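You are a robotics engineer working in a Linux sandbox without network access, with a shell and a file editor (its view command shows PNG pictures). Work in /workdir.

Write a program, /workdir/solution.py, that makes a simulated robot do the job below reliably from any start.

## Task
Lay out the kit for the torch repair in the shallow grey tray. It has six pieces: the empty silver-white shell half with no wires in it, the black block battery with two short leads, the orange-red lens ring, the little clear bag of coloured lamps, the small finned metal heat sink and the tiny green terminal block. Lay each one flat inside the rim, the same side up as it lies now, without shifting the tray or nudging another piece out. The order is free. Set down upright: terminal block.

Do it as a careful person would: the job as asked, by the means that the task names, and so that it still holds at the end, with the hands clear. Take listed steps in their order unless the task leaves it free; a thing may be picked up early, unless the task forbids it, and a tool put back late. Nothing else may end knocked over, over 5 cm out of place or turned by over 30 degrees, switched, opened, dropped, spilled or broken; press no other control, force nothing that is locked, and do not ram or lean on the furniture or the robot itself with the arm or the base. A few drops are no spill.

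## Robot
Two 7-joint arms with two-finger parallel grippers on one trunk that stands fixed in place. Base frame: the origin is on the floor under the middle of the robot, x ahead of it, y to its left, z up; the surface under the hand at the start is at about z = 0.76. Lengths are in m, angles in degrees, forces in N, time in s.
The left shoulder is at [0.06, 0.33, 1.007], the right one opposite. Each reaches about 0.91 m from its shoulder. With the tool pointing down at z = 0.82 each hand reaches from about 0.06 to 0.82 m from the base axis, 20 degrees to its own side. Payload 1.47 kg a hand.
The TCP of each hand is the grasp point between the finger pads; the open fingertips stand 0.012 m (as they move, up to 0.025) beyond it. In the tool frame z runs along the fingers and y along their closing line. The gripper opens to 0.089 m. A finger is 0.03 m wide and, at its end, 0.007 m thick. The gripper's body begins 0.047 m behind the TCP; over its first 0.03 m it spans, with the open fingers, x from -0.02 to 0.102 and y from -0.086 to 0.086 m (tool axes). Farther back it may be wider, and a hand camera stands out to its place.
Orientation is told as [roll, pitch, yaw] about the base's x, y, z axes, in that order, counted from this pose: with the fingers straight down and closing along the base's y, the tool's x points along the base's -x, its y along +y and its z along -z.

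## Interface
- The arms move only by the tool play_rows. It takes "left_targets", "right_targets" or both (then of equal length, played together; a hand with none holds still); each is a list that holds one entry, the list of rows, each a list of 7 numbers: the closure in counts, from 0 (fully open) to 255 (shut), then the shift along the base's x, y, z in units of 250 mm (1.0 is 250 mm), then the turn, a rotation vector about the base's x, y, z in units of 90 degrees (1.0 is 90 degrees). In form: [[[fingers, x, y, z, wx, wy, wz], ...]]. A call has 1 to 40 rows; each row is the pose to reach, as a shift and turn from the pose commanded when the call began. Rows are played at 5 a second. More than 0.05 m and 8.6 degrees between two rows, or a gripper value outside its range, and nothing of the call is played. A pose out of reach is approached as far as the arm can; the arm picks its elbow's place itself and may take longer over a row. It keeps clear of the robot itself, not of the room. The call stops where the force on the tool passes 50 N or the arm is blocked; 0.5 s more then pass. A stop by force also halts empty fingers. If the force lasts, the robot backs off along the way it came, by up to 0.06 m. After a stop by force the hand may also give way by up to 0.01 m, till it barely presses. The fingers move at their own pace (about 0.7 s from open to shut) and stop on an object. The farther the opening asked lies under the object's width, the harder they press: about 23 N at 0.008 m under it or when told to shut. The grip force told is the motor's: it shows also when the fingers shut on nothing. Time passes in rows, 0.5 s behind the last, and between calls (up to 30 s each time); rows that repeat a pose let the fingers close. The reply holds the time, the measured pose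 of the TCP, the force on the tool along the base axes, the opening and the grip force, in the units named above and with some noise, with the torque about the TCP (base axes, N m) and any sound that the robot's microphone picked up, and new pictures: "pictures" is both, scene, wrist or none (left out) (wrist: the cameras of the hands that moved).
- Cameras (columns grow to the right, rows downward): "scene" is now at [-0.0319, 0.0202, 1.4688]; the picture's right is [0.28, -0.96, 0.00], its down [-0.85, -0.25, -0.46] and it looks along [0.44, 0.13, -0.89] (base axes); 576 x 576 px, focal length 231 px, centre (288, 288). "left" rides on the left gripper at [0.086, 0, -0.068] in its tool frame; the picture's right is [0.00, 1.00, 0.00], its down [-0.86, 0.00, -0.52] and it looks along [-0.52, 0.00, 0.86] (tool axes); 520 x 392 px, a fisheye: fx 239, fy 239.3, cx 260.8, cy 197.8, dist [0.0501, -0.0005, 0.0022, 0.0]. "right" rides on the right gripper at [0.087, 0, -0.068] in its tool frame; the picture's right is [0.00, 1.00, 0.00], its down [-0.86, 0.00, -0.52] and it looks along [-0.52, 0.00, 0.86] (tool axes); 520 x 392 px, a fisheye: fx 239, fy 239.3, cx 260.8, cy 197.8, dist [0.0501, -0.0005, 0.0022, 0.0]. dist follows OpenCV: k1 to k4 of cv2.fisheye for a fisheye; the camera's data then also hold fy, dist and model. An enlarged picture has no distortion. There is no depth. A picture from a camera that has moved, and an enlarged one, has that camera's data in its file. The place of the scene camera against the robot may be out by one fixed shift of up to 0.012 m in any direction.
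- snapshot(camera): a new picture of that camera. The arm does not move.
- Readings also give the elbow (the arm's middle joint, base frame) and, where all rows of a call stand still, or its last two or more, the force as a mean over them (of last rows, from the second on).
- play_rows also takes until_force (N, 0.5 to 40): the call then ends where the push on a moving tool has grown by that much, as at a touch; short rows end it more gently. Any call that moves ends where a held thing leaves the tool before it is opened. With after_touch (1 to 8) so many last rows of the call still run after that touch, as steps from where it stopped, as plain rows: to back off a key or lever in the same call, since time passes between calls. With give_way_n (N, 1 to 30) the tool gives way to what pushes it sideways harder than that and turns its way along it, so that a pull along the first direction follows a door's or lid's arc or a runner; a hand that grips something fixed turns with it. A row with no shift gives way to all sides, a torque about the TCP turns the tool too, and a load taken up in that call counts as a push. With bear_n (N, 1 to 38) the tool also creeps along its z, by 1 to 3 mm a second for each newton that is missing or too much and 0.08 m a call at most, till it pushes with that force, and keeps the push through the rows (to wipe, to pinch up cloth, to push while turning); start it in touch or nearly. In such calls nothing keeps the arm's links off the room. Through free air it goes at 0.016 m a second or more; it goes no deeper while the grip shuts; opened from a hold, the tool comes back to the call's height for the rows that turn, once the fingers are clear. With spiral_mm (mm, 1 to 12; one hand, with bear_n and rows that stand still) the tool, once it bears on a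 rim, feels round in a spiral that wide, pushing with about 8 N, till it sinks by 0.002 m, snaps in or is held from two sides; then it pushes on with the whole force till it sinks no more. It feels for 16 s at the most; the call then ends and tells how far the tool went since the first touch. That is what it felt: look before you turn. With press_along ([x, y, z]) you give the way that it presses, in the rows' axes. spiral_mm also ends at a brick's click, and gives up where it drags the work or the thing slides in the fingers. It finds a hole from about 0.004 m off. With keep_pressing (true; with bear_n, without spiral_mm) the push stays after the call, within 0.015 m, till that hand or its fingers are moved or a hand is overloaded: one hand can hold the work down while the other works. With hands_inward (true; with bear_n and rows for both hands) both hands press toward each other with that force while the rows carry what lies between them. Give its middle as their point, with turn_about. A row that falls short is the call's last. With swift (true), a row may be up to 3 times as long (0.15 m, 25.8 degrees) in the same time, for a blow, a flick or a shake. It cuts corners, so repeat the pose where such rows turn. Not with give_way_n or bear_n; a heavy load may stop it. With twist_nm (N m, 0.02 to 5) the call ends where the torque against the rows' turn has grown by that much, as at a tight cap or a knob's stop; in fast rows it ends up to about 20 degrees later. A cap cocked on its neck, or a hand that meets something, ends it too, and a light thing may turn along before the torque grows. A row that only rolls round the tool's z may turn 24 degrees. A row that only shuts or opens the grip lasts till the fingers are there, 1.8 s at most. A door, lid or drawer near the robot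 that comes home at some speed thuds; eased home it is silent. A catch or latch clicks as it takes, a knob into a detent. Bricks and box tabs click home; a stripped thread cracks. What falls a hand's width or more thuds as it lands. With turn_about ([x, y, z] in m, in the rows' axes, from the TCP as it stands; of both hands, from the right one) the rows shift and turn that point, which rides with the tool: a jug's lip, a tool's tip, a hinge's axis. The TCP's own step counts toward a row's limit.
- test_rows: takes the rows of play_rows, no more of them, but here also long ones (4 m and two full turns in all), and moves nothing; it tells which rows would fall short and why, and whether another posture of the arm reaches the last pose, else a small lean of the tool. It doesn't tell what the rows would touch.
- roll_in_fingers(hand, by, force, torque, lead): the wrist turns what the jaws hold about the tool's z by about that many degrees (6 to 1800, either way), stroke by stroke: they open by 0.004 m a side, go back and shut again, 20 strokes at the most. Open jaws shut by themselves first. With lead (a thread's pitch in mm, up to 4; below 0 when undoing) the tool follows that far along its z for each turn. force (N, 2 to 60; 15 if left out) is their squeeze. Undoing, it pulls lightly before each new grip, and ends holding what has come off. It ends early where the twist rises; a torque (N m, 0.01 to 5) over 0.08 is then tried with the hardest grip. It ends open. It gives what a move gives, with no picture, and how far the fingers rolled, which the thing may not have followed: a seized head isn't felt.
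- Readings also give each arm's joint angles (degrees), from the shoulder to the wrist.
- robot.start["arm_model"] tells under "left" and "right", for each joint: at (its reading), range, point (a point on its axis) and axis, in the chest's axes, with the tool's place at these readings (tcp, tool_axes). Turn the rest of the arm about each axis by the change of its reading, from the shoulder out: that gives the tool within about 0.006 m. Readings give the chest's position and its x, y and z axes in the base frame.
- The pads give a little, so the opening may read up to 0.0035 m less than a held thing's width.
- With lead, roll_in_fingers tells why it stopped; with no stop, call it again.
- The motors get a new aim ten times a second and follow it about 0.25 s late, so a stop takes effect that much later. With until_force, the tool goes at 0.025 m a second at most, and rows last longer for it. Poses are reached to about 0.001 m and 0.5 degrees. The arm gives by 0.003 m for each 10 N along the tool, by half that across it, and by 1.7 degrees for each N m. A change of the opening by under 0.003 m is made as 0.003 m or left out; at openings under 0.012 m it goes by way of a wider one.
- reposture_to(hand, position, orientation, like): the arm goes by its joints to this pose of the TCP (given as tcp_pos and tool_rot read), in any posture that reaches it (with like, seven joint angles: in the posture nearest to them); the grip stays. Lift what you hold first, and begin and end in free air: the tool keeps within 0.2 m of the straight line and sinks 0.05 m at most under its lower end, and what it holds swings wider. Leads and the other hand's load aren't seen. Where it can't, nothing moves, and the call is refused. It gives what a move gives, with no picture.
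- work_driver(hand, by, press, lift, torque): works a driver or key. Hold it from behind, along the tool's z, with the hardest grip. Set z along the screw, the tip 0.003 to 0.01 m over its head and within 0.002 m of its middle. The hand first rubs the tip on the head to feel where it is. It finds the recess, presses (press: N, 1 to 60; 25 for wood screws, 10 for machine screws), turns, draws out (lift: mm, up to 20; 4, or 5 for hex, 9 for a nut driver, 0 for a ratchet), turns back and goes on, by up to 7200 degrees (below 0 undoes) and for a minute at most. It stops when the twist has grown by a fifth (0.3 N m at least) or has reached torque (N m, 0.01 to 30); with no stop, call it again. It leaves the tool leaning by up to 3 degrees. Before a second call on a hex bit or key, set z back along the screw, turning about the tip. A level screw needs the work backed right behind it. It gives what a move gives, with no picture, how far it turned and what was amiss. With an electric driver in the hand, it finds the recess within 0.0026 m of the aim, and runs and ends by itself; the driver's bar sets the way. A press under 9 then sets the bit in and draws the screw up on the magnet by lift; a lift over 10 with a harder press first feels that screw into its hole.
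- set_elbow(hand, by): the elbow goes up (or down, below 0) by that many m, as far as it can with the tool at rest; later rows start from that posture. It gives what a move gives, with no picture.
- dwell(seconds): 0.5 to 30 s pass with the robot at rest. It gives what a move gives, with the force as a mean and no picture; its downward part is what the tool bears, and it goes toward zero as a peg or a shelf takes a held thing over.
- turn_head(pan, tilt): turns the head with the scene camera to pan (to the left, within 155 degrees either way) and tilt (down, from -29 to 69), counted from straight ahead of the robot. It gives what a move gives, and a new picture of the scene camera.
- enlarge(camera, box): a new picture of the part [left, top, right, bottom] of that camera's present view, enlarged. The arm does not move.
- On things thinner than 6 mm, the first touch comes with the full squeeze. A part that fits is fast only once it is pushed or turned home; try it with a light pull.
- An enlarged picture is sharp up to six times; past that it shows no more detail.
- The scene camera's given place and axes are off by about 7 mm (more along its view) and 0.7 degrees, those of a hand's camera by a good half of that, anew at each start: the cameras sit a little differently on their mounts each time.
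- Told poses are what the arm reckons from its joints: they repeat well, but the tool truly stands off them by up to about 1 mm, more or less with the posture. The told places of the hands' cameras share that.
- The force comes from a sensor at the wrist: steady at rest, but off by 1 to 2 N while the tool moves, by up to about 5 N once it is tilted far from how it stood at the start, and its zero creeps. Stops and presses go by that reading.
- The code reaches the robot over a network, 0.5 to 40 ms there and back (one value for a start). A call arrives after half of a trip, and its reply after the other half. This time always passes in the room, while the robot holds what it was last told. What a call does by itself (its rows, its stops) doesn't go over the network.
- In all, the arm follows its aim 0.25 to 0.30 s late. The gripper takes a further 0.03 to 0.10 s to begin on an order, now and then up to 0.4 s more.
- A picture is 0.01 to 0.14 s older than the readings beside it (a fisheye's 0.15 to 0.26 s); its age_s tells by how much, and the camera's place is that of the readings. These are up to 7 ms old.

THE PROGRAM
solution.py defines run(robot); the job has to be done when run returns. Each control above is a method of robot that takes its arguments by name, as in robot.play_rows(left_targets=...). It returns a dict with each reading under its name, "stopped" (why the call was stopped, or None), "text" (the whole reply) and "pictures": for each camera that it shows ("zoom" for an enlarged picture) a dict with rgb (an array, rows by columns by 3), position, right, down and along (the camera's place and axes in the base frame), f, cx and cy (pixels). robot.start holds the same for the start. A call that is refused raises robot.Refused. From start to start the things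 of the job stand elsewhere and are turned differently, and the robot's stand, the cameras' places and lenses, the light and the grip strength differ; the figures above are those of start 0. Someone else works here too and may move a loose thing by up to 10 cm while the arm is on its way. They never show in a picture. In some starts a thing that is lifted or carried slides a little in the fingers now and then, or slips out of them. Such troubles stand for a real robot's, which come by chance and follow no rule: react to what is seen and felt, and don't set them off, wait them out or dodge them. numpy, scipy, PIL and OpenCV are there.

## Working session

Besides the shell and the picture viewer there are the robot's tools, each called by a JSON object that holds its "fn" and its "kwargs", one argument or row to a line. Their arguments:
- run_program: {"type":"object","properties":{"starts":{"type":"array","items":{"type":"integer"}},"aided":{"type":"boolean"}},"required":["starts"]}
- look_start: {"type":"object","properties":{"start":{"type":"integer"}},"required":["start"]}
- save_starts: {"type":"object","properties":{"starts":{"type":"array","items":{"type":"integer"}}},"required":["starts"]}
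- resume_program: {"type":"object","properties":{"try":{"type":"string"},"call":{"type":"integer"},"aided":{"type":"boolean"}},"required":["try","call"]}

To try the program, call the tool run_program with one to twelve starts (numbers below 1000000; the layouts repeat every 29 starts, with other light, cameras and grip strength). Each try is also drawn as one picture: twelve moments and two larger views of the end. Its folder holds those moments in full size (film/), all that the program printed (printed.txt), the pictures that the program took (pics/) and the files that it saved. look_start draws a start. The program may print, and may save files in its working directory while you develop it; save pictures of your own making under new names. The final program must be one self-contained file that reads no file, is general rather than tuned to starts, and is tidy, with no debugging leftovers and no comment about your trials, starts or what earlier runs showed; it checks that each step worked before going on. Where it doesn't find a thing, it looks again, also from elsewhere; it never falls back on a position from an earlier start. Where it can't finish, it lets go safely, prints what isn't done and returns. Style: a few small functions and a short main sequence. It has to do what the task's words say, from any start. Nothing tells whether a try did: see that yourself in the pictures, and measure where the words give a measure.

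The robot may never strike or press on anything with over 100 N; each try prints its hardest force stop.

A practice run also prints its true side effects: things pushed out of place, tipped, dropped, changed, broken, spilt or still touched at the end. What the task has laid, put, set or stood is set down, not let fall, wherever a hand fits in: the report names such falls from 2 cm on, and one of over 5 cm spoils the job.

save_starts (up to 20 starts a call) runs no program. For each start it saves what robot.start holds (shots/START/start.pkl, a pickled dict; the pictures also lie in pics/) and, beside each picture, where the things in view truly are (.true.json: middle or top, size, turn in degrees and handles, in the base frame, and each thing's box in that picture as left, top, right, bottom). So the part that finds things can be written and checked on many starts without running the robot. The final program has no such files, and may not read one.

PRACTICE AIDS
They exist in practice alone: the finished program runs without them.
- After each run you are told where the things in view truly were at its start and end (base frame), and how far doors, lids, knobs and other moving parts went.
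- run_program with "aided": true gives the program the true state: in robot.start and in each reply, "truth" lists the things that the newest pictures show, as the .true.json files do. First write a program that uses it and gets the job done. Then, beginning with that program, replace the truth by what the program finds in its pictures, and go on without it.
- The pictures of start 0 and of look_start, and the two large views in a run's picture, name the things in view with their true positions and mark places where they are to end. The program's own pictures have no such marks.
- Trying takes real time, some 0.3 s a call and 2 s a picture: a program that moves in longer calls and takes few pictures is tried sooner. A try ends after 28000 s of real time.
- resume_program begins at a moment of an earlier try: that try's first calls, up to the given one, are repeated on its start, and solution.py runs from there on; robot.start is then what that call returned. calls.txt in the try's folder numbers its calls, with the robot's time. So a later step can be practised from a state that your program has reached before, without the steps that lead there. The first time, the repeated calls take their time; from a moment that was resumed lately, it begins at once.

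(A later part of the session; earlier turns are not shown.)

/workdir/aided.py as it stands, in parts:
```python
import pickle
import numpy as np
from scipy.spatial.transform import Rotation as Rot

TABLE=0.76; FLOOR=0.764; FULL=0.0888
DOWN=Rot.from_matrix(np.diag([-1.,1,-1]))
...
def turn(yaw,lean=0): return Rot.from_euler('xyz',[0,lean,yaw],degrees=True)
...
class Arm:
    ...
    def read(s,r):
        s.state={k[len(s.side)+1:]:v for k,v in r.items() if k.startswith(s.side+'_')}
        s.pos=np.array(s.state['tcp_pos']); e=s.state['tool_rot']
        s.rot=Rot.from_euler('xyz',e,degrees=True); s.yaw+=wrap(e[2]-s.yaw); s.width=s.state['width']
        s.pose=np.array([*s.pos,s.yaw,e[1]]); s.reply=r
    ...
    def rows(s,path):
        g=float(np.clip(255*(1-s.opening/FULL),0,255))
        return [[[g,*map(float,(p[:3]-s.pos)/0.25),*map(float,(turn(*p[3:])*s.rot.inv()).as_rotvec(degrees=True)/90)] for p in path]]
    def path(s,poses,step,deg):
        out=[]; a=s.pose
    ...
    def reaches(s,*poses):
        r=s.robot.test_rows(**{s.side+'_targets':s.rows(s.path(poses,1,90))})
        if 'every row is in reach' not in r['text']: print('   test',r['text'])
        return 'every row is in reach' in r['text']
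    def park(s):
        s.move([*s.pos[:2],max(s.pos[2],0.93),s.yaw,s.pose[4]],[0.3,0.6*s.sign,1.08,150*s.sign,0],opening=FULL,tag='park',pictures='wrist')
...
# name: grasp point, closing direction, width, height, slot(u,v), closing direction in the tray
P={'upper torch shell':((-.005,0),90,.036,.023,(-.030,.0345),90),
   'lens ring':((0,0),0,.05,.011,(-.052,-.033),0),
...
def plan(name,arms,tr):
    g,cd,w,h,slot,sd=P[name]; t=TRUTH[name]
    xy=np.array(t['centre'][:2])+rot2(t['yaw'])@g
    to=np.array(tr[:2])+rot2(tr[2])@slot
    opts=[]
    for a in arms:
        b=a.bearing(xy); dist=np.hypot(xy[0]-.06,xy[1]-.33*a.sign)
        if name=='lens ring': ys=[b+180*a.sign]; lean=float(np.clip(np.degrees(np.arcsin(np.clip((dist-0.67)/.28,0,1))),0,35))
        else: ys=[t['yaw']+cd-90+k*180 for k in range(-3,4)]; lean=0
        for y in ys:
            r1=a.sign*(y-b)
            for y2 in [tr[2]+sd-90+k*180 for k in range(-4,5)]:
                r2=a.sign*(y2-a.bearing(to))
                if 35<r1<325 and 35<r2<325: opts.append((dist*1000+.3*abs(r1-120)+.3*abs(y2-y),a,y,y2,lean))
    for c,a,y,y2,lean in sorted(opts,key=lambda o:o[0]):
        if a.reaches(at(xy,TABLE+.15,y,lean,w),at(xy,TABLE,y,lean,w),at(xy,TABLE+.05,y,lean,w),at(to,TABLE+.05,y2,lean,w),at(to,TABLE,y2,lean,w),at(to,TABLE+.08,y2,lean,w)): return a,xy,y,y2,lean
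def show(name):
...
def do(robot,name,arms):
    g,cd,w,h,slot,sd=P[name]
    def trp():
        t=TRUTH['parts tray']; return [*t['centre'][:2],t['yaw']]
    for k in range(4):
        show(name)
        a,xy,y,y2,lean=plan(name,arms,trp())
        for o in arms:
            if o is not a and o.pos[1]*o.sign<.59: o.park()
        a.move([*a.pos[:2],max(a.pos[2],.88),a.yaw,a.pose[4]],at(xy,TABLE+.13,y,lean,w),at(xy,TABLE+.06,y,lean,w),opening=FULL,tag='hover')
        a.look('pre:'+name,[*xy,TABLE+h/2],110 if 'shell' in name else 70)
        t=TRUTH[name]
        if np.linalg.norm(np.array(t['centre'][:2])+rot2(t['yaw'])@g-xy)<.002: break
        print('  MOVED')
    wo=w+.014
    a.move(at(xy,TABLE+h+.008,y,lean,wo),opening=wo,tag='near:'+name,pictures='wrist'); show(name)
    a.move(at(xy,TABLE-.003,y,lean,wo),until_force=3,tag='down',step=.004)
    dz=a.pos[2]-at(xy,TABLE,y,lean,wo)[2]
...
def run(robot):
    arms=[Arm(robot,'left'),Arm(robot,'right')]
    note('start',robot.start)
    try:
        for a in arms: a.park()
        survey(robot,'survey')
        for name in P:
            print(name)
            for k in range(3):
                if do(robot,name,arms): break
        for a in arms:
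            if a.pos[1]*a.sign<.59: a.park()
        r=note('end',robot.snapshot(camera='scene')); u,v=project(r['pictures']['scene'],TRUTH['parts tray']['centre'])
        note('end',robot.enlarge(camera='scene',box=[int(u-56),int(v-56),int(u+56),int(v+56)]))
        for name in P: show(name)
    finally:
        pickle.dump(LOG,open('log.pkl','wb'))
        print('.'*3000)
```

```bash
cd /workdir; cut -c1-260 runs/007_start0/printed.txt | grep -v '^\.\.\.'
```

```text
    left park [  0.3    0.6    1.08 150.     0.  ] err [-0.0003  0.0008  0.0003  0.2    -0.1   ] w 0.0888 0.0 [0.3, 0.1, 0.0] [-12.2, -26.5, -28.1, 120.3, -12.3, 83.6, -66.1] el 1.29 5.0  []
    right park [   0.3    -0.6     1.08 -150.      0.  ] err [-0.0003 -0.0003  0.0005  0.      0.1   ] w 0.0888 0.1 [-0.2, 0.1, 0.0] [18.5, -39.2, -46.9, 118.8, -27.3, 90.4, -51.3] el 1.257 9.9  []
upper torch shell
  TRUTH upper torch shell [0.342, 0.412, 0.771] 29.0 0 [0.76, 0.783] in tray [ 0.1307 -0.2738] tray [0.313, 0.11, 0.772] 149.0
    left hover [  0.3376   0.4096   0.8447 209.       0.    ] err [-0.0002 -0.0008 -0.0003  0.      0.    ] w 0.0888 0.0 [0.1, 0.3, 0.0] [-16.9, -24.4, 1.3, 162.7, 0.6, 41.7, 12.7] el 1.2951 14.1  []
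    left near:upper torch shell [  0.3376   0.4096   0.814  209.       0.    ] err [-0.0001  0.0001  0.0001 -0.1     0.1   ] w 0.05 0.1 [0.2, 0.0, 0.2] [-16.9, -18.5, 1.0, 164.6, 0.7, 33.9, 12.3] el 1.3011 15.4  []
  TRUTH upper torch shell [0.342, 0.412, 0.771] 29.0 0 [0.76, 0.783] in tray [ 0.1307 -0.2738] tray [0.313, 0.11, 0.772] 149.0
    left down [  0.3376   0.4096   0.78   209.       0.    ] err [ 0.0001  0.      0.0032 -0.1     0.1   ] w 0.05 0.1 [-0.1, -0.2, 1.2] [-16.9, -11.3, 1.1, 165.5, 0.5, 25.7, 12.5] el 1.305 18.0 stopped in row 9 (left hand): the force on the tool changed by as 
    left back [  0.3376   0.4096   0.7859 209.       0.    ] err [ 0.0001  0.0001 -0.0004 -0.1     0.1   ] w 0.05 0.1 [0.2, 0.0, 0.1] [-16.9, -12.0, 1.0, 165.6, 0.7, 26.3, 12.4] el 1.305 18.8  []
    left shut:upper torch shell [3.377e-01 4.097e-01 7.855e-01 2.089e+02 1.000e-01] err [0.     0.     0.0001 0.     0.    ] w 0.0388 22.9 [0.0, 0.0, 0.9] [-16.9, -12.0, 1.0, 165.6, 0.7, 26.3, 12.3] el 1.305 20.1  []
  TRUTH upper torch shell [0.34, 0.414, 0.772] 30.0 0 [0.76, 0.783] in tray [ 0.1334 -0.2745] tray [0.313, 0.11, 0.772] 149.0
    left lift:upper torch shell [  0.3376   0.4096   0.8204 209.      -0.    ] err [-0.      0.0002  0.0003 -0.1    -0.2   ] w 0.0388 23.1 [0.1, 0.1, 0.0] [-16.9, -19.7, 1.0, 164.0, 0.4, 35.9, 12.6] el 1.3011 21.3  []
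  TRUTH upper torch shell [0.34, 0.414, 0.807] 30.0 0 [0.795, 0.819] in tray [ 0.1334 -0.2745] tray [0.313, 0.11, 0.772] 149.0
    left carry [3.209e-01 6.500e-02 8.204e-01 1.490e+02 0.000e+00] err [-0.0002 -0.0001 -0.0003  0.1    -0.    ] w 0.0388 22.6 [0.0, 0.4, 0.1] [17.9, -3.7, 27.8, 148.2, 3.4, 35.1, 11.9] el 1.3019 24.4  []
  TRUTH upper torch shell [0.326, 0.064, 0.806] -30.0 0 [0.794, 0.818] in tray [-0.0348  0.0327] tray [0.313, 0.11, 0.772] 149.0
    left set [3.209e-01 6.500e-02 7.844e-01 1.490e+02 0.000e+00] err [ 8.0e-04 -1.0e-04  5.1e-03  2.0e-01  2.0e-01] w 0.0388 23.1 [0.1, 0.4, 0.9] [17.5, 2.1, 27.8, 149.1, -2.9, 29.0, 17.0] el 1.298 26.9 stopped in row 9 (left hand): the force on the tool chang
    left open [3.217e-01 6.490e-02 7.895e-01 1.492e+02 2.000e-01] err [ 0.e+00  1.e-04  0.e+00  0.e+00 -2.e-01] w 0.048 0.1 [0.1, 0.2, 0.1] [17.2, 2.1, 27.8, 149.1, -1.5, 28.9, 15.5] el 1.2979 27.6  []
    left up [3.217e-01 6.500e-02 8.245e-01 1.492e+02 0.000e+00] err [-0.0005 -0.0007  0.      0.1     0.3   ] w 0.048 0.1 [0.0, 0.2, 0.0] [17.9, -4.5, 28.1, 148.0, 2.9, 35.9, 12.8] el 1.303 28.8  []
    left up [3.212e-01 6.430e-02 8.645e-01 1.493e+02 3.000e-01] err [-0.0004  0.0004 -0.0005 -0.1    -0.2   ] w 0.0888 0.1 [0.3, -0.1, -0.2] [18.6, -10.8, 26.9, 145.8, 7.1, 43.9, 9.2] el 1.3038 30.3  []
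  TRUTH upper torch shell [0.326, 0.064, 0.775] -30.0 0 [0.764, 0.787] in tray [-0.0348  0.0327] tray [0.313, 0.11, 0.772] 149.0
lens ring
  TRUTH lens ring [0.73, 0.087, 0.765] -90.0 0 [0.76, 0.771] in tray [-0.3693 -0.1951] tray [0.313, 0.11, 0.772] 149.0
    left hover [7.31600e-01 8.64000e-02 8.45000e-01 1.60065e+02 8.77300e+00] err [ 0.0003  0.0003  0.0011 -0.065   0.027 ] w 0.0888 0.0 [0.5, -0.3, 0.3] [12.8, 50.9, 11.9, 64.7, -11.0, 56.6, 5.0] el 1.152 34.5  []
    left near:lens ring [7.32000e-01 8.63000e-02 8.01300e-01 1.60065e+02 8.77300e+00] err [ 0.0004 -0.0008  0.0001 -0.065   0.027 ] w 0.064 0.0 [0.4, -0.1, 0.1] [13.0, 54.3, 11.3, 66.1, -11.5, 51.8, 5.4] el 1.136 35.7  []
  TRUTH lens ring [0.73, 0.087, 0.765] -90.0 0 [0.76, 0.771] in tray [-0.3693 -0.1951] tray [0.313, 0.11, 0.772] 149.0
    left down [7.32000e-01 8.63000e-02 7.79300e-01 1.60065e+02 8.77300e+00] err [ 0.0004  0.0001  0.0036 -0.065  -0.073 ] w 0.064 0.3 [0.4, -0.2, 1.0] [13.1, 55.9, 11.0, 66.4, -11.7, 49.9, 5.5] el 1.1279 37.6 stopped in row 6 (left hand): the force on the tool
    left back [7.31600e-01 8.64000e-02 7.86600e-01 1.60065e+02 8.77300e+00] err [-0.0003  0.0002 -0.0013 -0.065   0.027 ] w 0.064 0.0 [0.3, -0.2, 0.2] [13.1, 55.4, 11.1, 66.9, -11.6, 49.9, 5.5] el 1.131 39.2  []
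    left shut:lens ring [7.313e-01 8.660e-02 7.853e-01 1.600e+02 8.800e+00] err [ 0.     -0.0001  0.0002  0.      0.    ] w 0.0504 22.6 [0.4, 0.0, 0.1] [13.1, 55.4, 11.0, 66.9, -11.7, 50.0, 5.6] el 1.131 40.7  []
  TRUTH lens ring [0.73, 0.087, 0.766] -90.0 0 [0.76, 0.771] in tray [-0.3693 -0.1951] tray [0.313, 0.11, 0.772] 149.0
    left lift:lens ring [7.31600e-01 8.64000e-02 8.32900e-01 1.60065e+02 8.77300e+00] err [-0.0003  0.0006 -0.0001 -0.065  -0.073 ] w 0.0504 23.0 [0.7, -0.2, -0.3] [12.9, 51.6, 11.5, 65.7, -10.9, 55.0, 5.0] el 1.1489 42.1  []
  TRUTH lens ring [0.73, 0.088, 0.813] -90.0 0 [0.807, 0.818] in tray [-0.3688 -0.1959] tray [0.313, 0.11, 0.772] 149.0
    left carry [3.754e-01 1.130e-01 8.329e-01 2.390e+02 8.773e+00] err [ 1.0e-04 -1.0e-04 -2.0e-04  3.0e-01  2.7e-02] w 0.0504 22.5 [0.0, -0.2, 0.2] [35.4, -2.7, 2.6, 144.7, -13.6, 39.5, 108.0] el 1.302 45.1  []
  TRUTH lens ring [0.375, 0.111, 0.813] -11.0 0 [0.808, 0.819] in tray [-0.0526 -0.0328] tray [0.313, 0.11, 0.772] 149.0
    left set [3.754e-01 1.130e-01 7.849e-01 2.390e+02 8.773e+00] err [ 3.00e-04 -2.00e-04  4.30e-03  2.00e-01 -2.73e-01] w 0.0504 22.6 [-0.6, -0.4, 0.5] [34.9, 4.4, 2.3, 145.6, -16.4, 32.0, 110.5] el 1.2951 48.2 stopped in row 12 (left hand): the force on the 
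    left open [3.757e-01 1.128e-01 7.892e-01 2.392e+02 8.500e+00] err [ 0.      0.     -0.0001  0.      0.    ] w 0.0592 0.1 [-0.5, -0.5, 0.1] [34.9, 4.4, 2.4, 145.6, -16.4, 32.0, 110.5] el 1.2951 49.2  []
    left up [3.757e-01 1.128e-01 8.241e-01 2.392e+02 8.500e+00] err [-0.0004  0.0003  0.      0.      0.    ] w 0.0592 0.0 [-0.1, -0.4, -0.3] [34.9, -1.2, 2.9, 144.8, -13.6, 38.3, 107.8] el 1.301 50.3  []
    left up [3.753e-01 1.131e-01 8.641e-01 2.392e+02 8.500e+00] err [-3.e-04 -3.e-04  1.e-04 -1.e-01  4.e-01] w 0.0888 0.1 [-0.3, -0.3, 0.1] [35.2, -6.6, 3.4, 142.5, -11.7, 46.0, 106.0] el 1.3038 51.3  []
  TRUTH lens ring [0.375, 0.111, 0.769] -11.0 0 [0.764, 0.775] in tray [-0.0521 -0.0336] tray [0.313, 0.109, 0.772] 149.0
small parts bag
  TRUTH small parts bag [0.246, -0.231, 0.766] -59.0 0 [0.76, 0.772] in tray [-0.1177  0.3259] tray [0.313, 0.109, 0.772] 149.0
   test right hand would fall short: row 4, 5, 6 (row 4: the arm would meet the other arm; short by 0.124 m and 8.0 degrees; no clear posture reaches the last pose from here; it does with the tool turned by [26.0, -15.0, 0.0] degrees about the base axes)
   test left hand would fall short: row 3, 4, 5, 6, 7, 8 (row 3: joint 7 at its end (1 is at the shoulder); short by 0.029 m and 69.0 degrees; another posture of the arm reaches the last pose)
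    left hover [  0.246   -0.231    0.8448 211.       0.    ] err [ 0.0008  0.0002 -0.0005 -0.1    -0.2   ] w 0.0888 0.0 [-0.1, 0.4, 0.1] [55.6, 31.9, 19.1, 95.9, -12.0, 54.3, 110.0] el 1.2289 54.6  []
    left near:small parts bag [  0.246   -0.231    0.8033 211.       0.    ] err [-6.e-04 -1.e-04  5.e-04 -1.e-01  2.e-01] w 0.0484 0.0 [0.0, 0.1, 0.0] [56.8, 35.4, 17.7, 97.4, -13.8, 49.2, 111.3] el 1.2169 56.2  []
  TRUTH small parts bag [0.246, -0.231, 0.766] -59.0 0 [0.76, 0.772] in tray [-0.1177  0.3259] tray [0.313, 0.109, 0.772] 149.0
    left down [  0.246   -0.231    0.7803 211.      -0.    ] err [ 0.0006 -0.0006  0.0034 -0.1    -0.2   ] w 0.0484 0.1 [-0.2, 0.4, 1.3] [56.9, 37.6, 17.2, 97.4, -14.0, 47.1, 111.2] el 1.2081 58.1 stopped in row 6 (left hand): the force on the tool changed by 
    left back [  0.246   -0.231    0.7863 211.       0.    ] err [ 0.0006  0.0008 -0.0004  0.2     0.    ] w 0.0484 0.0 [0.0, 0.2, 0.0] [57.0, 37.1, 17.1, 97.9, -14.1, 47.1, 111.7] el 1.2099 59.1  []
    left shut:small parts bag [  0.2466  -0.2302   0.7859 211.2      0.    ] err [-0.0011 -0.0001  0.0003 -0.1    -0.1   ] w 0.0304 8.5 [-0.2, 0.0, 0.1] [57.0, 37.0, 17.2, 98.0, -14.0, 47.0, 111.7] el 1.2112 60.4  []
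  TRUTH small parts bag [0.245, -0.23, 0.766] -59.0 0 [0.76, 0.772] in tray [-0.1163  0.3256] tray [0.313, 0.109, 0.772] 149.0
    left lift:small parts bag [  0.246   -0.231    0.8211 211.       0.    ] err [ 1.e-04 -1.e-04 -2.e-04  1.e-01  2.e-01] w 0.0304 8.5 [-0.1, 0.1, -0.1] [56.7, 34.0, 17.9, 96.4, -12.8, 51.9, 110.8] el 1.222 61.6  []
  TRUTH small parts bag [0.246, -0.231, 0.801] -59.0 0 [0.795, 0.807] in tray [-0.1177  0.3259] tray [0.313, 0.109, 0.772] 149.0
    left carry [2.786e-01 1.682e-01 8.211e-01 2.390e+02 0.000e+00] err [-0.0004  0.0001  0.0002  0.      0.    ] w 0.0304 8.2 [0.0, -0.4, -0.2] [32.7, -24.4, 4.5, 167.5, 3.1, 36.7, 93.4] el 1.2951 65.0  []
  TRUTH small parts bag [0.278, 0.168, 0.802] -31.0 0 [0.796, 0.808] in tray [ 0.0604 -0.0325] tray [0.313, 0.109, 0.772] 149.0
    left set [2.786e-01 1.682e-01 7.851e-01 2.390e+02 0.000e+00] err [-0.0004  0.      0.0043  0.     -0.1   ] w 0.0304 8.6 [0.0, 0.2, 0.5] [32.3, -16.7, 5.1, 168.8, 3.2, 27.6, 93.3] el 1.303 67.7 stopped in row 10 (left hand): the force on the tool changed by
    left open [ 2.782e-01  1.682e-01  7.894e-01  2.390e+02 -1.000e-01] err [ 9.e-04  2.e-04 -1.e-04  1.e-01 -2.e-01] w 0.0396 0.0 [0.0, 0.0, 0.0] [32.4, -16.3, 4.7, 168.3, 3.5, 28.1, 92.8] el 1.303 68.6  []
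    left up [ 2.791e-01  1.684e-01  8.243e-01  2.391e+02 -3.000e-01] err [-5.e-04 -1.e-04  7.e-04  0.e+00  3.e-01] w 0.0396 0.0 [0.0, 0.0, -0.1] [32.2, -25.0, 5.0, 167.2, 3.5, 37.6, 93.0] el 1.2952 69.8  []
    left up [2.786e-01 1.683e-01 8.650e-01 2.391e+02 0.000e+00] err [ 0.0002 -0.0002  0.0001  0.     -0.1   ] w 0.0888 0.1 [0.2, -0.3, 0.0] [32.0, -32.0, 4.9, 163.8, 3.6, 48.1, 92.8] el 1.2829 70.7  []
  TRUTH small parts bag [0.278, 0.168, 0.77] -31.0 0 [0.764, 0.776] in tray [ 0.0604 -0.0325] tray [0.313, 0.109, 0.772] 149.0
torch battery
  TRUTH torch battery [0.376, -0.217, 0.77] 51.0 0 [0.76, 0.78] in tray [-0.2219  0.247 ] tray [0.313, 0.109, 0.772] 149.0
   test right hand would fall short: row 4, 5, 6 (row 4: the arm would meet the other arm; short by 0.048 m and 1.0 degrees; no clear posture reaches the last pose from here; it does with the tool turned by [8.0, 13.0, 0.0] degrees about the base axes)
   test left hand would fall short: row 3, 4, 5, 6, 7, 8 (row 3: joint 7 at its end (1 is at the shoulder); short by 0.037 m and 79.0 degrees; another posture of the arm reaches the last pose)
    left hover [ 3.783e-01 -2.292e-01  8.455e-01  2.310e+02  0.000e+00] err [-2.e-04 -4.e-04  1.e-04 -2.e-01 -1.e-01] w 0.0888 0.0 [0.3, 0.0, 0.6] [48.4, 42.2, 16.9, 78.3, -12.6, 61.4, 118.0] el 1.19 74.2  []
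    left near:torch battery [ 3.783e-01 -2.292e-01  8.127e-01  2.310e+02  0.000e+00] err [-0.0002  0.0003 -0.001  -0.2     0.    ] w 0.036 0.1 [-0.3, 0.2, -0.3] [48.8, 44.7, 16.1, 79.8, -13.3, 57.6, 118.4] el 1.1799 75.1  []
  TRUTH torch battery [0.376, -0.217, 0.77] 51.0 0 [0.76, 0.78] in tray [-0.2219  0.247 ] tray [0.313, 0.109, 0.772] 149.0
    left down [ 3.783e-01 -2.292e-01  7.817e-01  2.310e+02  0.000e+00] err [0.001  0.0004 0.0032 0.3    0.3   ] w 0.036 0.3 [-0.1, 0.0, 1.1] [49.4, 46.7, 15.1, 80.8, -14.0, 54.1, 119.4] el 1.1711 77.5 stopped in row 8 (left hand): the force on the tool changed
    left back [ 3.783e-01 -2.292e-01  7.866e-01  2.310e+02  0.000e+00] err [-0.0002 -0.0002 -0.0007 -0.2     0.    ] w 0.036 0.1 [0.0, 0.1, 0.0] [49.2, 46.9, 15.4, 80.4, -13.7, 54.7, 118.7] el 1.17 78.2  []
    left shut:torch battery [ 3.781e-01 -2.294e-01  7.859e-01  2.308e+02  0.000e+00] err [-0.0004  0.      0.0013  0.     -0.4   ] w 0.022 18.8 [0.1, 0.0, 0.2] [48.9, 46.4, 15.6, 81.1, -13.5, 54.0, 118.5] el 1.1721 79.6  []
  TRUTH torch battery [0.376, -0.217, 0.77] 51.0 1 [0.76, 0.781] in tray [-0.2219  0.247 ] tray [0.313, 0.109, 0.772] 149.0
    left lift:torch battery [ 3.783e-01 -2.292e-01  8.214e-01  2.310e+02  0.000e+00] err [ 6.e-04  1.e-04 -5.e-04  1.e-01  2.e-01] w 0.022 18.4 [0.2, 0.5, -0.7] [49.2, 44.1, 15.6, 79.1, -12.8, 58.9, 118.5] el 1.182 80.7  []
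  TRUTH torch battery [0.377, -0.217, 0.804] 51.0 0 [0.794, 0.814] in tray [-0.2228  0.2465] tray [0.313, 0.109, 0.772] 149.0
    left carry [3.221e-01 1.397e-01 8.214e-01 2.390e+02 0.000e+00] err [-4.e-04 -1.e-04 -3.e-04 -1.e-01 -2.e-01] w 0.022 18.9 [0.1, 0.0, 0.0] [27.6, -12.6, 8.8, 157.6, 3.6, 34.9, 92.2] el 1.3039 83.9  []
  TRUTH torch battery [0.318, 0.152, 0.804] 59.0 0 [0.794, 0.815] in tray [ 0.0179 -0.0394] tray [0.313, 0.109, 0.772] 149.0
    left set [3.221e-01 1.397e-01 7.854e-01 2.390e+02 0.000e+00] err [ 0.0002  0.0003  0.0054 -0.1     0.1   ] w 0.022 17.9 [0.0, 0.3, 0.9] [26.8, -6.7, 9.6, 158.9, 2.2, 27.4, 93.4] el 1.3041 86.4 stopped in row 9 (left hand): the force on the tool changed by 
    left open [3.223e-01 1.400e-01 7.908e-01 2.389e+02 1.000e-01] err [ 1.e-04 -1.e-04  0.e+00  0.e+00  2.e-01] w 0.0312 0.1 [0.0, 0.1, 0.2] [26.7, -6.4, 9.7, 158.3, 1.7, 28.4, 93.7] el 1.304 87.7  []
    left up [3.224e-01 1.399e-01 8.258e-01 2.389e+02 3.000e-01] err [-0.001  -0.0006  0.0005  0.     -0.2   ] w 0.0312 0.1 [-0.2, 0.1, 0.1] [27.3, -13.8, 9.4, 157.7, 3.6, 35.6, 92.4] el 1.3039 88.9  []
    left up [3.214e-01 1.393e-01 8.663e-01 2.389e+02 1.000e-01] err [ 0.0004  0.     -0.0009  0.      0.2   ] w 0.0888 0.0 [-0.2, 0.0, 0.1] [27.2, -19.6, 9.2, 154.5, 4.0, 45.1, 92.0] el 1.3 90.4  []
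  TRUTH torch battery [0.319, 0.152, 0.774] 59.0 0 [0.764, 0.784] in tray [ 0.017  -0.0399] tray [0.313, 0.109, 0.772] 149.0
used heat sink
  TRUTH used heat sink [0.304, -0.044, 0.766] 59.0 0 [0.76, 0.773] in tray [-0.0711  0.1358] tray [0.313, 0.109, 0.772] 149.0
   test right hand would fall short: row 5, 6, 7 (row 5: the arm would meet the other arm; short by 0.019 m and 10.0 degrees; no clear posture reaches the last pose from here; it does with the tool turned by [15.0, 4.0, 0.0] degrees about the base axes)
   test right hand would fall short: row 4, 5, 6 (row 4: the arm would meet the other arm; short by 0.019 m and 11.0 degrees; no clear posture reaches the last pose from here; it does with the tool turned by [15.0, 4.0, 0.0] degrees about the base axes)
    left hover [ 3.040e-01 -4.400e-02  8.454e-01  1.490e+02  0.000e+00] err [ 0.      0.0002  0.0007  0.1    -0.1   ] w 0.0888 0.1 [0.4, 0.2, 0.0] [42.3, 6.0, 14.6, 131.7, -2.1, 42.6, 27.4] el 1.293 94.0  []
    left near:used heat sink [ 3.040e-01 -4.400e-02  8.057e-01  1.490e+02  0.000e+00] err [ 3.e-04 -1.e-04  1.e-04  1.e-01 -2.e-01] w 0.036 0.0 [-0.1, 0.3, 0.7] [42.8, 11.4, 14.1, 132.8, -5.0, 36.5, 29.7] el 1.284 95.0  []
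  TRUTH used heat sink [0.304, -0.044, 0.766] 59.0 0 [0.76, 0.773] in tray [-0.0711  0.1358] tray [0.313, 0.109, 0.772] 149.0
    left down [ 3.040e-01 -4.400e-02  7.817e-01  1.490e+02  0.000e+00] err [-0.0001  0.0002  0.003   0.1     0.1   ] w 0.036 0.3 [0.0, 0.6, 0.7] [42.9, 14.3, 13.6, 133.7, -6.1, 32.5, 30.4] el 1.2782 97.2 stopped in row 7 (left hand): the force on the tool chan
    left back [ 3.040e-01 -4.400e-02  7.865e-01  1.490e+02  0.000e+00] err [-0.0002  0.0002  0.0004  0.1     0.1   ] w 0.036 0.0 [0.1, 0.2, 0.3] [42.8, 13.9, 13.7, 133.7, -5.9, 32.8, 30.2] el 1.279 97.9  []
    left shut:used heat sink [ 3.038e-01 -4.380e-02  7.869e-01  1.491e+02  1.000e-01] err [0. 0. 0. 0. 0.] w 0.022 22.2 [0.2, 0.2, 0.2] [42.8, 13.9, 13.7, 133.7, -5.9, 32.8, 30.2] el 1.2789 99.2  []
  TRUTH used heat sink [0.304, -0.044, 0.767] 59.0 0 [0.76, 0.773] in tray [-0.0711  0.1358] tray [0.313, 0.109, 0.772] 149.0
    left lift:used heat sink [ 3.040e-01 -4.400e-02  8.214e-01  1.490e+02 -0.000e+00] err [-5.e-04  2.e-04 -5.e-04 -4.e-01 -1.e-01] w 0.022 22.5 [0.0, -0.1, 0.2] [42.3, 9.3, 14.7, 132.6, -4.1, 38.7, 28.6] el 1.288 100.4  []
  TRUTH used heat sink [0.304, -0.044, 0.801] 59.0 0 [0.794, 0.807] in tray [-0.0711  0.1358] tray [0.313, 0.109, 0.772] 149.0
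    left carry [ 0.2351  0.0998  0.8214 59.      0.    ] err [ 5.e-04 -3.e-04  1.e-04  0.e+00  2.e-01] w 0.022 21.8 [0.1, 0.3, 0.1] [44.7, -20.0, 8.9, 163.9, 5.5, 36.0, -72.4] el 1.3 103.4  []
  TRUTH used heat sink [0.236, 0.099, 0.801] -31.0 0 [0.795, 0.808] in tray [0.0609 0.0482] tray [0.313, 0.109, 0.772] 149.0
    left set [ 0.2351  0.0998  0.7854 59.      0.    ] err [0.0005 0.     0.0053 0.2    0.2   ] w 0.022 22.6 [0.0, 0.6, 1.7] [44.3, -13.1, 9.4, 165.1, 5.0, 27.9, -71.8] el 1.3039 106.0 stopped in row 10 (left hand): the force on the tool changed by as much as 
    left open [ 0.2356  0.0998  0.7907 59.2     0.2   ] err [-0.0001  0.      0.      0.      0.    ] w 0.0312 0.0 [0.1, 0.4, 0.7] [44.3, -13.1, 9.4, 165.1, 5.0, 27.9, -71.8] el 1.3039 107.4  []
    left up [ 0.2355  0.0998  0.8257 59.2     0.2   ] err [ 0.0001 -0.0004  0.0003  0.      0.    ] w 0.0312 0.0 [-0.1, 0.3, 0.1] [44.7, -21.0, 8.8, 163.7, 5.5, 37.1, -72.3] el 1.2991 108.5  []
    left up [ 0.2356  0.0994  0.866  59.2     0.2   ] err [-2.e-04  4.e-04 -5.e-04  0.e+00 -4.e-01] w 0.0888 0.1 [0.0, 0.5, 0.3] [44.8, -27.7, 8.5, 160.7, 5.2, 46.9, -72.0] el 1.2911 110.0  []
  TRUTH used heat sink [0.236, 0.1, 0.77] -31.0 0 [0.764, 0.777] in tray [0.0614 0.0474] tray [0.313, 0.109, 0.772] 149.0
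terminal block
  TRUTH terminal block [0.376, -0.05, 0.766] -5.0 0 [0.76, 0.773] in tray [-0.1359  0.1038] tray [0.313, 0.109, 0.772] 149.0
   test right hand would fall short: row 4, 5, 6 (row 4: the arm would meet the other arm; short by 0.092 m and 27.0 degrees; no clear posture reaches the last pose from here; it does with the tool turned by [15.0, 26.0, 0.0] degrees about the base axes)
   test right hand would fall short: row 6, 7, 8 (row 6: the arm would meet the other arm; short by 0.093 m and 49.0 degrees; no clear posture reaches the last pose from here; it does with the tool turned by [15.0, 26.0, 0.0] degrees about the base axes)
    left hover [ 0.376  -0.05    0.8454 -5.      0.    ] err [ 0.0003  0.      0.     -0.2     0.2   ] w 0.0888 0.0 [0.0, 0.3, 0.5] [46.7, 14.0, 3.6, 120.8, -1.0, 45.4, -134.3] el 1.279 113.1  []
    left near:terminal block [ 0.376  -0.05    0.8064 -5.      0.    ] err [-0.0006  0.0003  0.      0.2    -0.1   ] w 0.0236 0.1 [-0.4, 0.4, 0.2] [46.5, 18.0, 3.8, 122.9, -1.8, 39.0, -133.2] el 1.269 114.5  []
  TRUTH terminal block [0.376, -0.05, 0.766] -5.0 0 [0.76, 0.773] in tray [-0.1359  0.1038] tray [0.313, 0.109, 0.772] 149.0
    left down [ 0.376  -0.05    0.7824 -5.      0.    ] err [ 1.0e-04 -9.0e-04  3.2e-03  2.0e-01  0.0e+00] w 0.0236 0.0 [-0.2, 0.3, 1.1] [46.6, 21.0, 3.8, 122.5, -2.7, 36.7, -132.5] el 1.262 116.6 stopped in row 7 (left hand): the force on the tool changed by 
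    left back [ 0.376  -0.05    0.7866 -5.      0.    ] err [ 0.e+00  5.e-04 -1.e-04 -3.e-01 -1.e-01] w 0.0236 0.1 [0.0, 0.3, 0.2] [46.1, 20.5, 4.1, 123.2, -2.3, 36.1, -133.5] el 1.2628 117.4  []
    left shut:terminal block [ 0.376  -0.0495  0.7865 -5.3    -0.1   ] err [0. 0. 0. 0. 0.] w 0.01 18.3 [-0.2, 0.2, 0.1] [46.1, 20.5, 4.1, 123.2, -2.3, 36.1, -133.5] el 1.263 118.7  []
  TRUTH terminal block [0.376, -0.05, 0.767] -5.0 0 [0.76, 0.773] in tray [-0.1359  0.1038] tray [0.313, 0.109, 0.772] 149.0
    left lift:terminal block [ 0.376  -0.05    0.8214 -5.      0.    ] err [-4.e-04 -3.e-04 -5.e-04  2.e-01  4.e-01] w 0.01 18.3 [-0.2, 0.3, 0.2] [45.7, 16.7, 4.7, 121.7, -1.9, 42.1, -133.2] el 1.273 119.9  []
  TRUTH terminal block [0.375, -0.05, 0.801] -5.0 1 [0.794, 0.808] in tray [-0.135   0.1044] tray [0.313, 0.109, 0.772] 149.0
    left carry [ 0.2526  0.1289  0.8214 59.      0.    ] err [ 0.0009  0.001   0.0005  0.1    -0.3   ] w 0.01 17.7 [-0.1, 0.2, -0.5] [42.5, -22.5, 4.2, 165.9, 2.3, 36.7, -76.4] el 1.298 122.3  []
  TRUTH terminal block [0.253, 0.13, 0.802] 59.0 0 [0.795, 0.809] in tray [0.0622 0.0129] tray [0.313, 0.109, 0.772] 149.0
    left set [ 0.2526  0.1289  0.7854 59.      0.    ] err [-0.0002 -0.0006  0.0051 -0.1    -0.1   ] w 0.01 18.2 [-0.4, 0.5, 2.5] [42.5, -15.2, 4.5, 167.3, 2.3, 27.9, -76.2] el 1.303 125.0 stopped in row 10 (left hand): the force on the tool changed by as much
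    left open [ 0.2524  0.1283  0.7905 58.9    -0.1   ] err [-0.0001  0.0001 -0.0001  0.      0.    ] w 0.0192 0.0 [-0.1, 0.2, 0.6] [42.5, -15.2, 4.5, 167.3, 2.3, 27.9, -76.2] el 1.303 125.9  []
    left up [ 0.2523  0.1284  0.8254 58.9    -0.1   ] err [-0.0001 -0.0001  0.0006  0.1     0.    ] w 0.0192 0.1 [-0.1, 0.2, 0.1] [42.8, -23.5, 4.2, 165.8, 2.5, 37.5, -76.4] el 1.297 127.1  []
    left up [ 0.2522  0.1283  0.866  59.     -0.1   ] err [-0.0003  0.0003 -0.0005  0.      0.3   ] w 0.0888 0.1 [-0.2, 0.2, 0.3] [42.9, -30.2, 3.6, 162.6, 2.7, 47.7, -76.8] el 1.2871 128.1  []
  TRUTH terminal block [0.252, 0.128, 0.77] 59.0 0 [0.764, 0.777] in tray [0.0621 0.0151] tray [0.313, 0.109, 0.772] 149.0
    left park [  0.3    0.6    1.08 150.     0.  ] err [ 0.0008  0.0005  0.     -0.1    -0.1   ] w 0.0888 0.0 [-0.1, 0.0, 0.3] [-0.5, -29.6, -36.2, 119.8, -17.1, 85.2, -61.5] el 1.2831 131.8  []
  TRUTH upper torch shell [0.327, 0.064, 0.775] -30.0 0 [0.764, 0.787] in tray [-0.0352  0.0314] tray [0.313, 0.109, 0.772] 149.0
  TRUTH lens ring [0.375, 0.111, 0.769] -11.0 0 [0.764, 0.775] in tray [-0.0521 -0.0336] tray [0.313, 0.109, 0.772] 149.0
  TRUTH small parts bag [0.279, 0.168, 0.77] -31.0 0 [0.764, 0.776] in tray [ 0.0595 -0.0331] tray [0.313, 0.109, 0.772] 149.0
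  TRUTH torch battery [0.319, 0.152, 0.774] 59.0 0 [0.764, 0.784] in tray [ 0.017  -0.0399] tray [0.313, 0.109, 0.772] 149.0
  TRUTH used heat sink [0.236, 0.1, 0.77] -31.0 0 [0.764, 0.777] in tray [0.0614 0.0474] tray [0.313, 0.109, 0.772] 149.0
  TRUTH terminal block [0.252, 0.128, 0.77] 59.0 0 [0.764, 0.777] in tray [0.0621 0.0151] tray [0.313, 0.109, 0.772] 149.0
```

View /workdir/runs/007_start0/film.png

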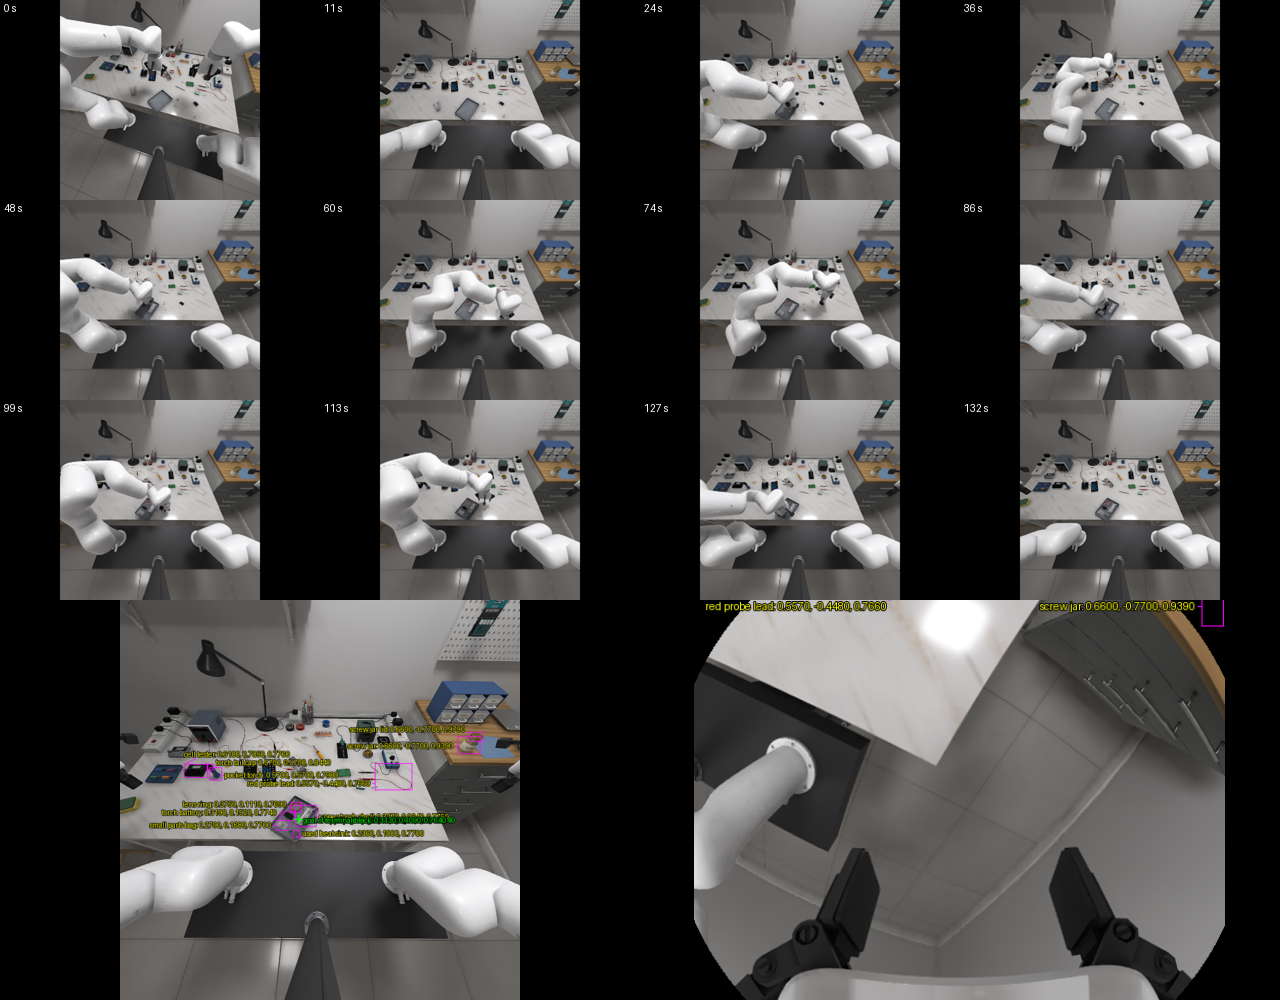

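```bash
cd /workdir; python3 - <<'E'
s=open('aided.py').read()
s=s.replace("""        return [[[g,*map(float,(p[:3]-s.pos)/0.25),*map(float,(turn(*p[3:])*s.rot.inv()).as_rotvec(degrees=True)/90)] for p in path]]
""","""        out=[]
        for p in path:
            w=(turn(*p[3:])*s.rot.inv()).as_rotvec(degrees=True)
            if abs(p[3]-s.yaw)>90 and w[2]*(p[3]-s.yaw)<0: w=w*(1-360/np.linalg.norm(w))
            out.append([g,*map(float,(p[:3]-s.pos)/0.25),*map(float,w/90)])
        return [out]
""")
s=s.replace("""        if a.reaches(at""","""        for o in arms:
            if o is not a and o.pos[1]*o.sign<.59: o.park()
        if a.reaches(at""")
s=s.replace("import pickle\n","import pickle\n").replace("TABLE=0.76;","np.set_printoptions(suppress=True)\nTABLE=0.76;")
s=s.replace("((-.005,0),90,.036,.023","((-.005,.002),90,.039,.023")
s=s.replace("print('.'*3000)","print(' '*3000)")
open('aided.py','w').write(s)
E
cp aided.py solution.py
```

```text
(no output)
```

{"fn": "run_program", "kwargs": {
  "starts": [1,2,3,4,5,6,7,8,9,10,11,12],
  "aided": true
}}

```text
start 1: the program crashed; ended at 11 s after 14 calls; force stops 0; side effects: none; picture: runs/008_start1/film.png
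truly, at the start (base frame, m): lens ring middle [0.73, 0.087, 0.765], turned -90.0 degrees; parts tray top [0.293, 0.127, 0.764], turned -121.0 degrees; upper torch shell middle [0.378, 0.339, 0.771], turned -146.0 degrees; torch battery middle [0.295, -0.159, 0.77], turned 161.0 degrees; small parts bag middle [0.363, -0.076, 0.766], turned -32.0 degrees; used heat sink middle [0.29, -0.096, 0.766], turned -113.0 degrees; terminal block middle [0.385, -0.134, 0.766], turned 169.0 degrees; volume knob middle [0.558, 0.364, 0.771], turned to 70.0 degrees (shut 0.0, open 270.0); bass knob middle [0.554, 0.383, 0.771], turned to -0.0 degrees (shut -135.0, open 135.0); treble knob middle [0.549, 0.402, 0.771], turned to 50.0 degrees (shut -135.0, open 135.0); amplifier middle [0.607, 0.395, 0.77], turned 102.0 degrees; phone middle [0.601, 0.286, 0.764], turned -78.0 degrees; torch tail cap middle [0.57, 0.57, 0.844], turned -90.0 degrees; amplifier power plug middle [0.663, 0.431, 0.77], turned 102.0 degrees; block battery middle [0.505, -0.229, 0.768], turned 82.0 degrees; pocket torch switch middle [0.555, 0.57, 0.802], slid to -0.0 (shut 0.0, open 0.006)
truly, at the end (base frame, m): lens ring middle [0.73, 0.087, 0.765], turned -90.0 degrees; parts tray top [0.293, 0.127, 0.764], turned -121.0 degrees; upper torch shell middle [0.378, 0.339, 0.771], turned -146.0 degrees; torch battery middle [0.295, -0.159, 0.77], turned 161.0 degrees; small parts bag middle [0.363, -0.076, 0.766], turned -32.0 degrees; used heat sink middle [0.29, -0.096, 0.766], turned -113.0 degrees; terminal block middle [0.385, -0.134, 0.766], turned 169.0 degrees; torch tail cap middle [0.57, 0.57, 0.844], turned -90.0 degrees; pocket torch switch middle [0.555, 0.57, 0.802], slid to -0.0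 (shut 0.0, open 0.006); pocket torch middle [0.57, 0.57, 0.798], turned -90.0 degrees; screw jar lid middle [0.66, -0.77, 0.979], turned -90.0 degrees; screw jar middle [0.66, -0.77, 0.939], turned -90.0 degrees; red probe lead middle [0.557, -0.448, 0.766]; cell tester sliding contact middle [0.59, 0.745, 0.79], slid to 0.0 (shut 0.0, open 0.012); treble knob middle [0.549, 0.402, 0.771], turned to 50.0 degrees (shut -135.0, open 135.0); cell tester middle [0.61, 0.705, 0.776], turned -90.0 degrees
truly, parts that move: volume knob turns from 0 (shut) to 270 (open) degrees: 70 at the start, 70 to 70 on the way, 70 at the end; bass knob turns from -135 (shut) to 135 (open) degrees: -0 at the start, -0 to -0 on the way, -0 at the end; treble knob turns from -135 (shut) to 135 (open) degrees: 50 at the start, 50 to 50 on the way, 50 at the end; pocket torch switch slides from 0 (shut) to 6 (open) mm: -0 at the start, -0 to -0 on the way, -0 at the end; cell tester sliding contact slides from 0 (shut) to 12 (open) mm: 0 at the start, 0 to 0 on the way, 0 at the end
                                                                                                                                                                                                                                                                                                                                                                                                                                                                                                                                                                                                                                                                                                                                                                                                                                                                                                                                                                                                                                                                                                                                                                                                                                                                                                                                                                      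                                                                                                                                                                                                                                                                                                                                                                                                                                                                                                                                                                                                                                      
Traceback (most recent call last):
  File "solution.py", line 155, in run
    if do(robot,name,arms): break
       ~~^^^^^^^^^^^^^^^^^
  File "solution.py", line 117, in do
    show(name)
    ~~~~^^^^^^
  File "solution.py", line 105, in show
    t=TRUTH[name]; tr=TRUTH['parts tray']
                      ~~~~~^^^^^^^^^^^^^^
KeyError: 'parts tray'

start 2: the program crashed; ended at 11 s after 14 calls; force stops 0; side effects: none; picture: runs/008_start2/film.png
truly, at the start (base frame, m): lens ring middle [0.73, -0.013, 0.765], turned -90.0 degrees; parts tray top [0.363, 0.044, 0.764], turned 7.0 degrees; upper torch shell middle [0.374, 0.442, 0.771], turned -165.0 degrees; torch battery middle [0.322, -0.154, 0.77], turned -146.0 degrees; small parts bag middle [0.413, -0.353, 0.766], turned 105.0 degrees; used heat sink middle [0.326, -0.394, 0.766], turned -42.0 degrees; terminal block middle [0.283, -0.39, 0.766], turned 159.0 degrees; block battery middle [0.505, -0.329, 0.768], turned 82.0 degrees; glass fuse middle [0.506, -0.41, 0.763], turned -75.0 degrees; red probe middle [0.562, -0.366, 0.765], turned 90.0 degrees; black probe middle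 [0.612, -0.366, 0.766], turned 90.0 degrees; circuit board middle [0.605, -0.245, 0.767], turned -84.0 degrees; black probe lead middle [0.643, -0.466, 0.766]; stylus middle [0.52, -0.151, 0.764], turned 75.0 degrees; red probe lead middle [0.557, -0.548, 0.766]; black probe plug middle [0.661, -0.525, 0.797], turned -90.0 degrees
truly, at the end (base frame, m): lens ring middle [0.73, -0.013, 0.765], turned -90.0 degrees; parts tray top [0.363, 0.044, 0.764], turned 7.0 degrees; upper torch shell middle [0.374, 0.442, 0.771], turned -165.0 degrees; torch battery middle [0.322, -0.154, 0.77], turned -146.0 degrees; small parts bag middle [0.413, -0.353, 0.766], turned 105.0 degrees; used heat sink middle [0.326, -0.394, 0.766], turned -42.0 degrees; terminal block middle [0.283, -0.39, 0.766], turned 159.0 degrees; torch tail cap middle [0.57, 0.47, 0.844], turned -90.0 degrees; sponge middle [0.37, 0.85, 0.776]; pocket torch switch middle [0.555, 0.47, 0.802], slid to -0.0 (shut 0.0, open 0.006); red probe lead middle [0.557, -0.548, 0.766]; cell tester sliding contact middle [0.59, 0.645, 0.79], slid to 0.0 (shut 0.0, open 0.012); pocket torch middle [0.57, 0.47, 0.798], turned -90.0 degrees; glass fuse middle [0.506, -0.41, 0.763], turned -75.0 degrees; rechargeable cell middle [0.555, 0.742, 0.771], turned -91.0 degrees; cell tester middle [0.61, 0.605, 0.776], turned -90.0 degrees
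truly, parts that move: pocket torch switch slides from 0 (shut) to 6 (open) mm: -0 at the start, -0 to -0 on the way, -0 at the end; cell tester sliding contact slides from 0 (shut) to 12 (open) mm: 0 at the start, 0 to 0 on the way, 0 at the end
                                                                                                                                                                                                                                                                                                                                                                                                                                                                                                                                                                                                                                                                                                                                                                                                                                                                                                                                                                                                                                                                                                                                                                                                                                                                                                                                                                                                                                                                                                                                                                                                                                                                                                                                                                                                                                                                                                                                                                                                            
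Traceback (most recent call last):
  File "solution.py", line 155, in run
    if do(robot,name,arms): break
       ~~^^^^^^^^^^^^^^^^^
  File "solution.py", line 117, in do
    show(name)
    ~~~~^^^^^^
  File "solution.py", line 105, in show
    t=TRUTH[name]; tr=TRUTH['parts tray']
                      ~~~~~^^^^^^^^^^^^^^
KeyError: 'parts tray'

start 3: the program ran to its end; ended at 160 s after 158 calls; force stops 0; side effects: none; picture: runs/008_start3/film.png
truly, at the start (base frame, m): lens ring middle [0.73, 0.087, 0.765], turned -90.0 degrees; parts tray top [0.352, 0.105, 0.764], turned 23.0 degrees; upper torch shell middle [0.396, 0.498, 0.771], turned 65.0 degrees; torch battery middle [0.345, -0.112, 0.77], turned -115.0 degrees; small parts bag middle [0.408, -0.306, 0.766], turned -61.0 degrees; used heat sink middle [0.436, -0.201, 0.766], turned -136.0 degrees; terminal block middle [0.255, -0.109, 0.766], turned -109.0 degrees; block battery middle [0.505, -0.229, 0.768], turned 82.0 degrees; stylus middle [0.52, -0.051, 0.764], turned 75.0 degrees; phone middle [0.601, 0.286, 0.764], turned -78.0 degrees; volume knob middle [0.558, 0.364, 0.771], turned to 70.0 degrees (shut 0.0, open 270.0); circuit board middle [0.605, -0.145, 0.767], turned -84.0 degrees; bass knob middle [0.554, 0.383, 0.771], turned to -0.0 degrees (shut -135.0, open 135.0); red clip jaw middle [0.63, 0.171, 0.767], turned to -0.0 degrees (shut 0.0, open 14.0); glass fuse middle [0.506, -0.31, 0.763], turned -75.0 degrees; red probe middle [0.562, -0.266, 0.765], turned 90.0 degrees
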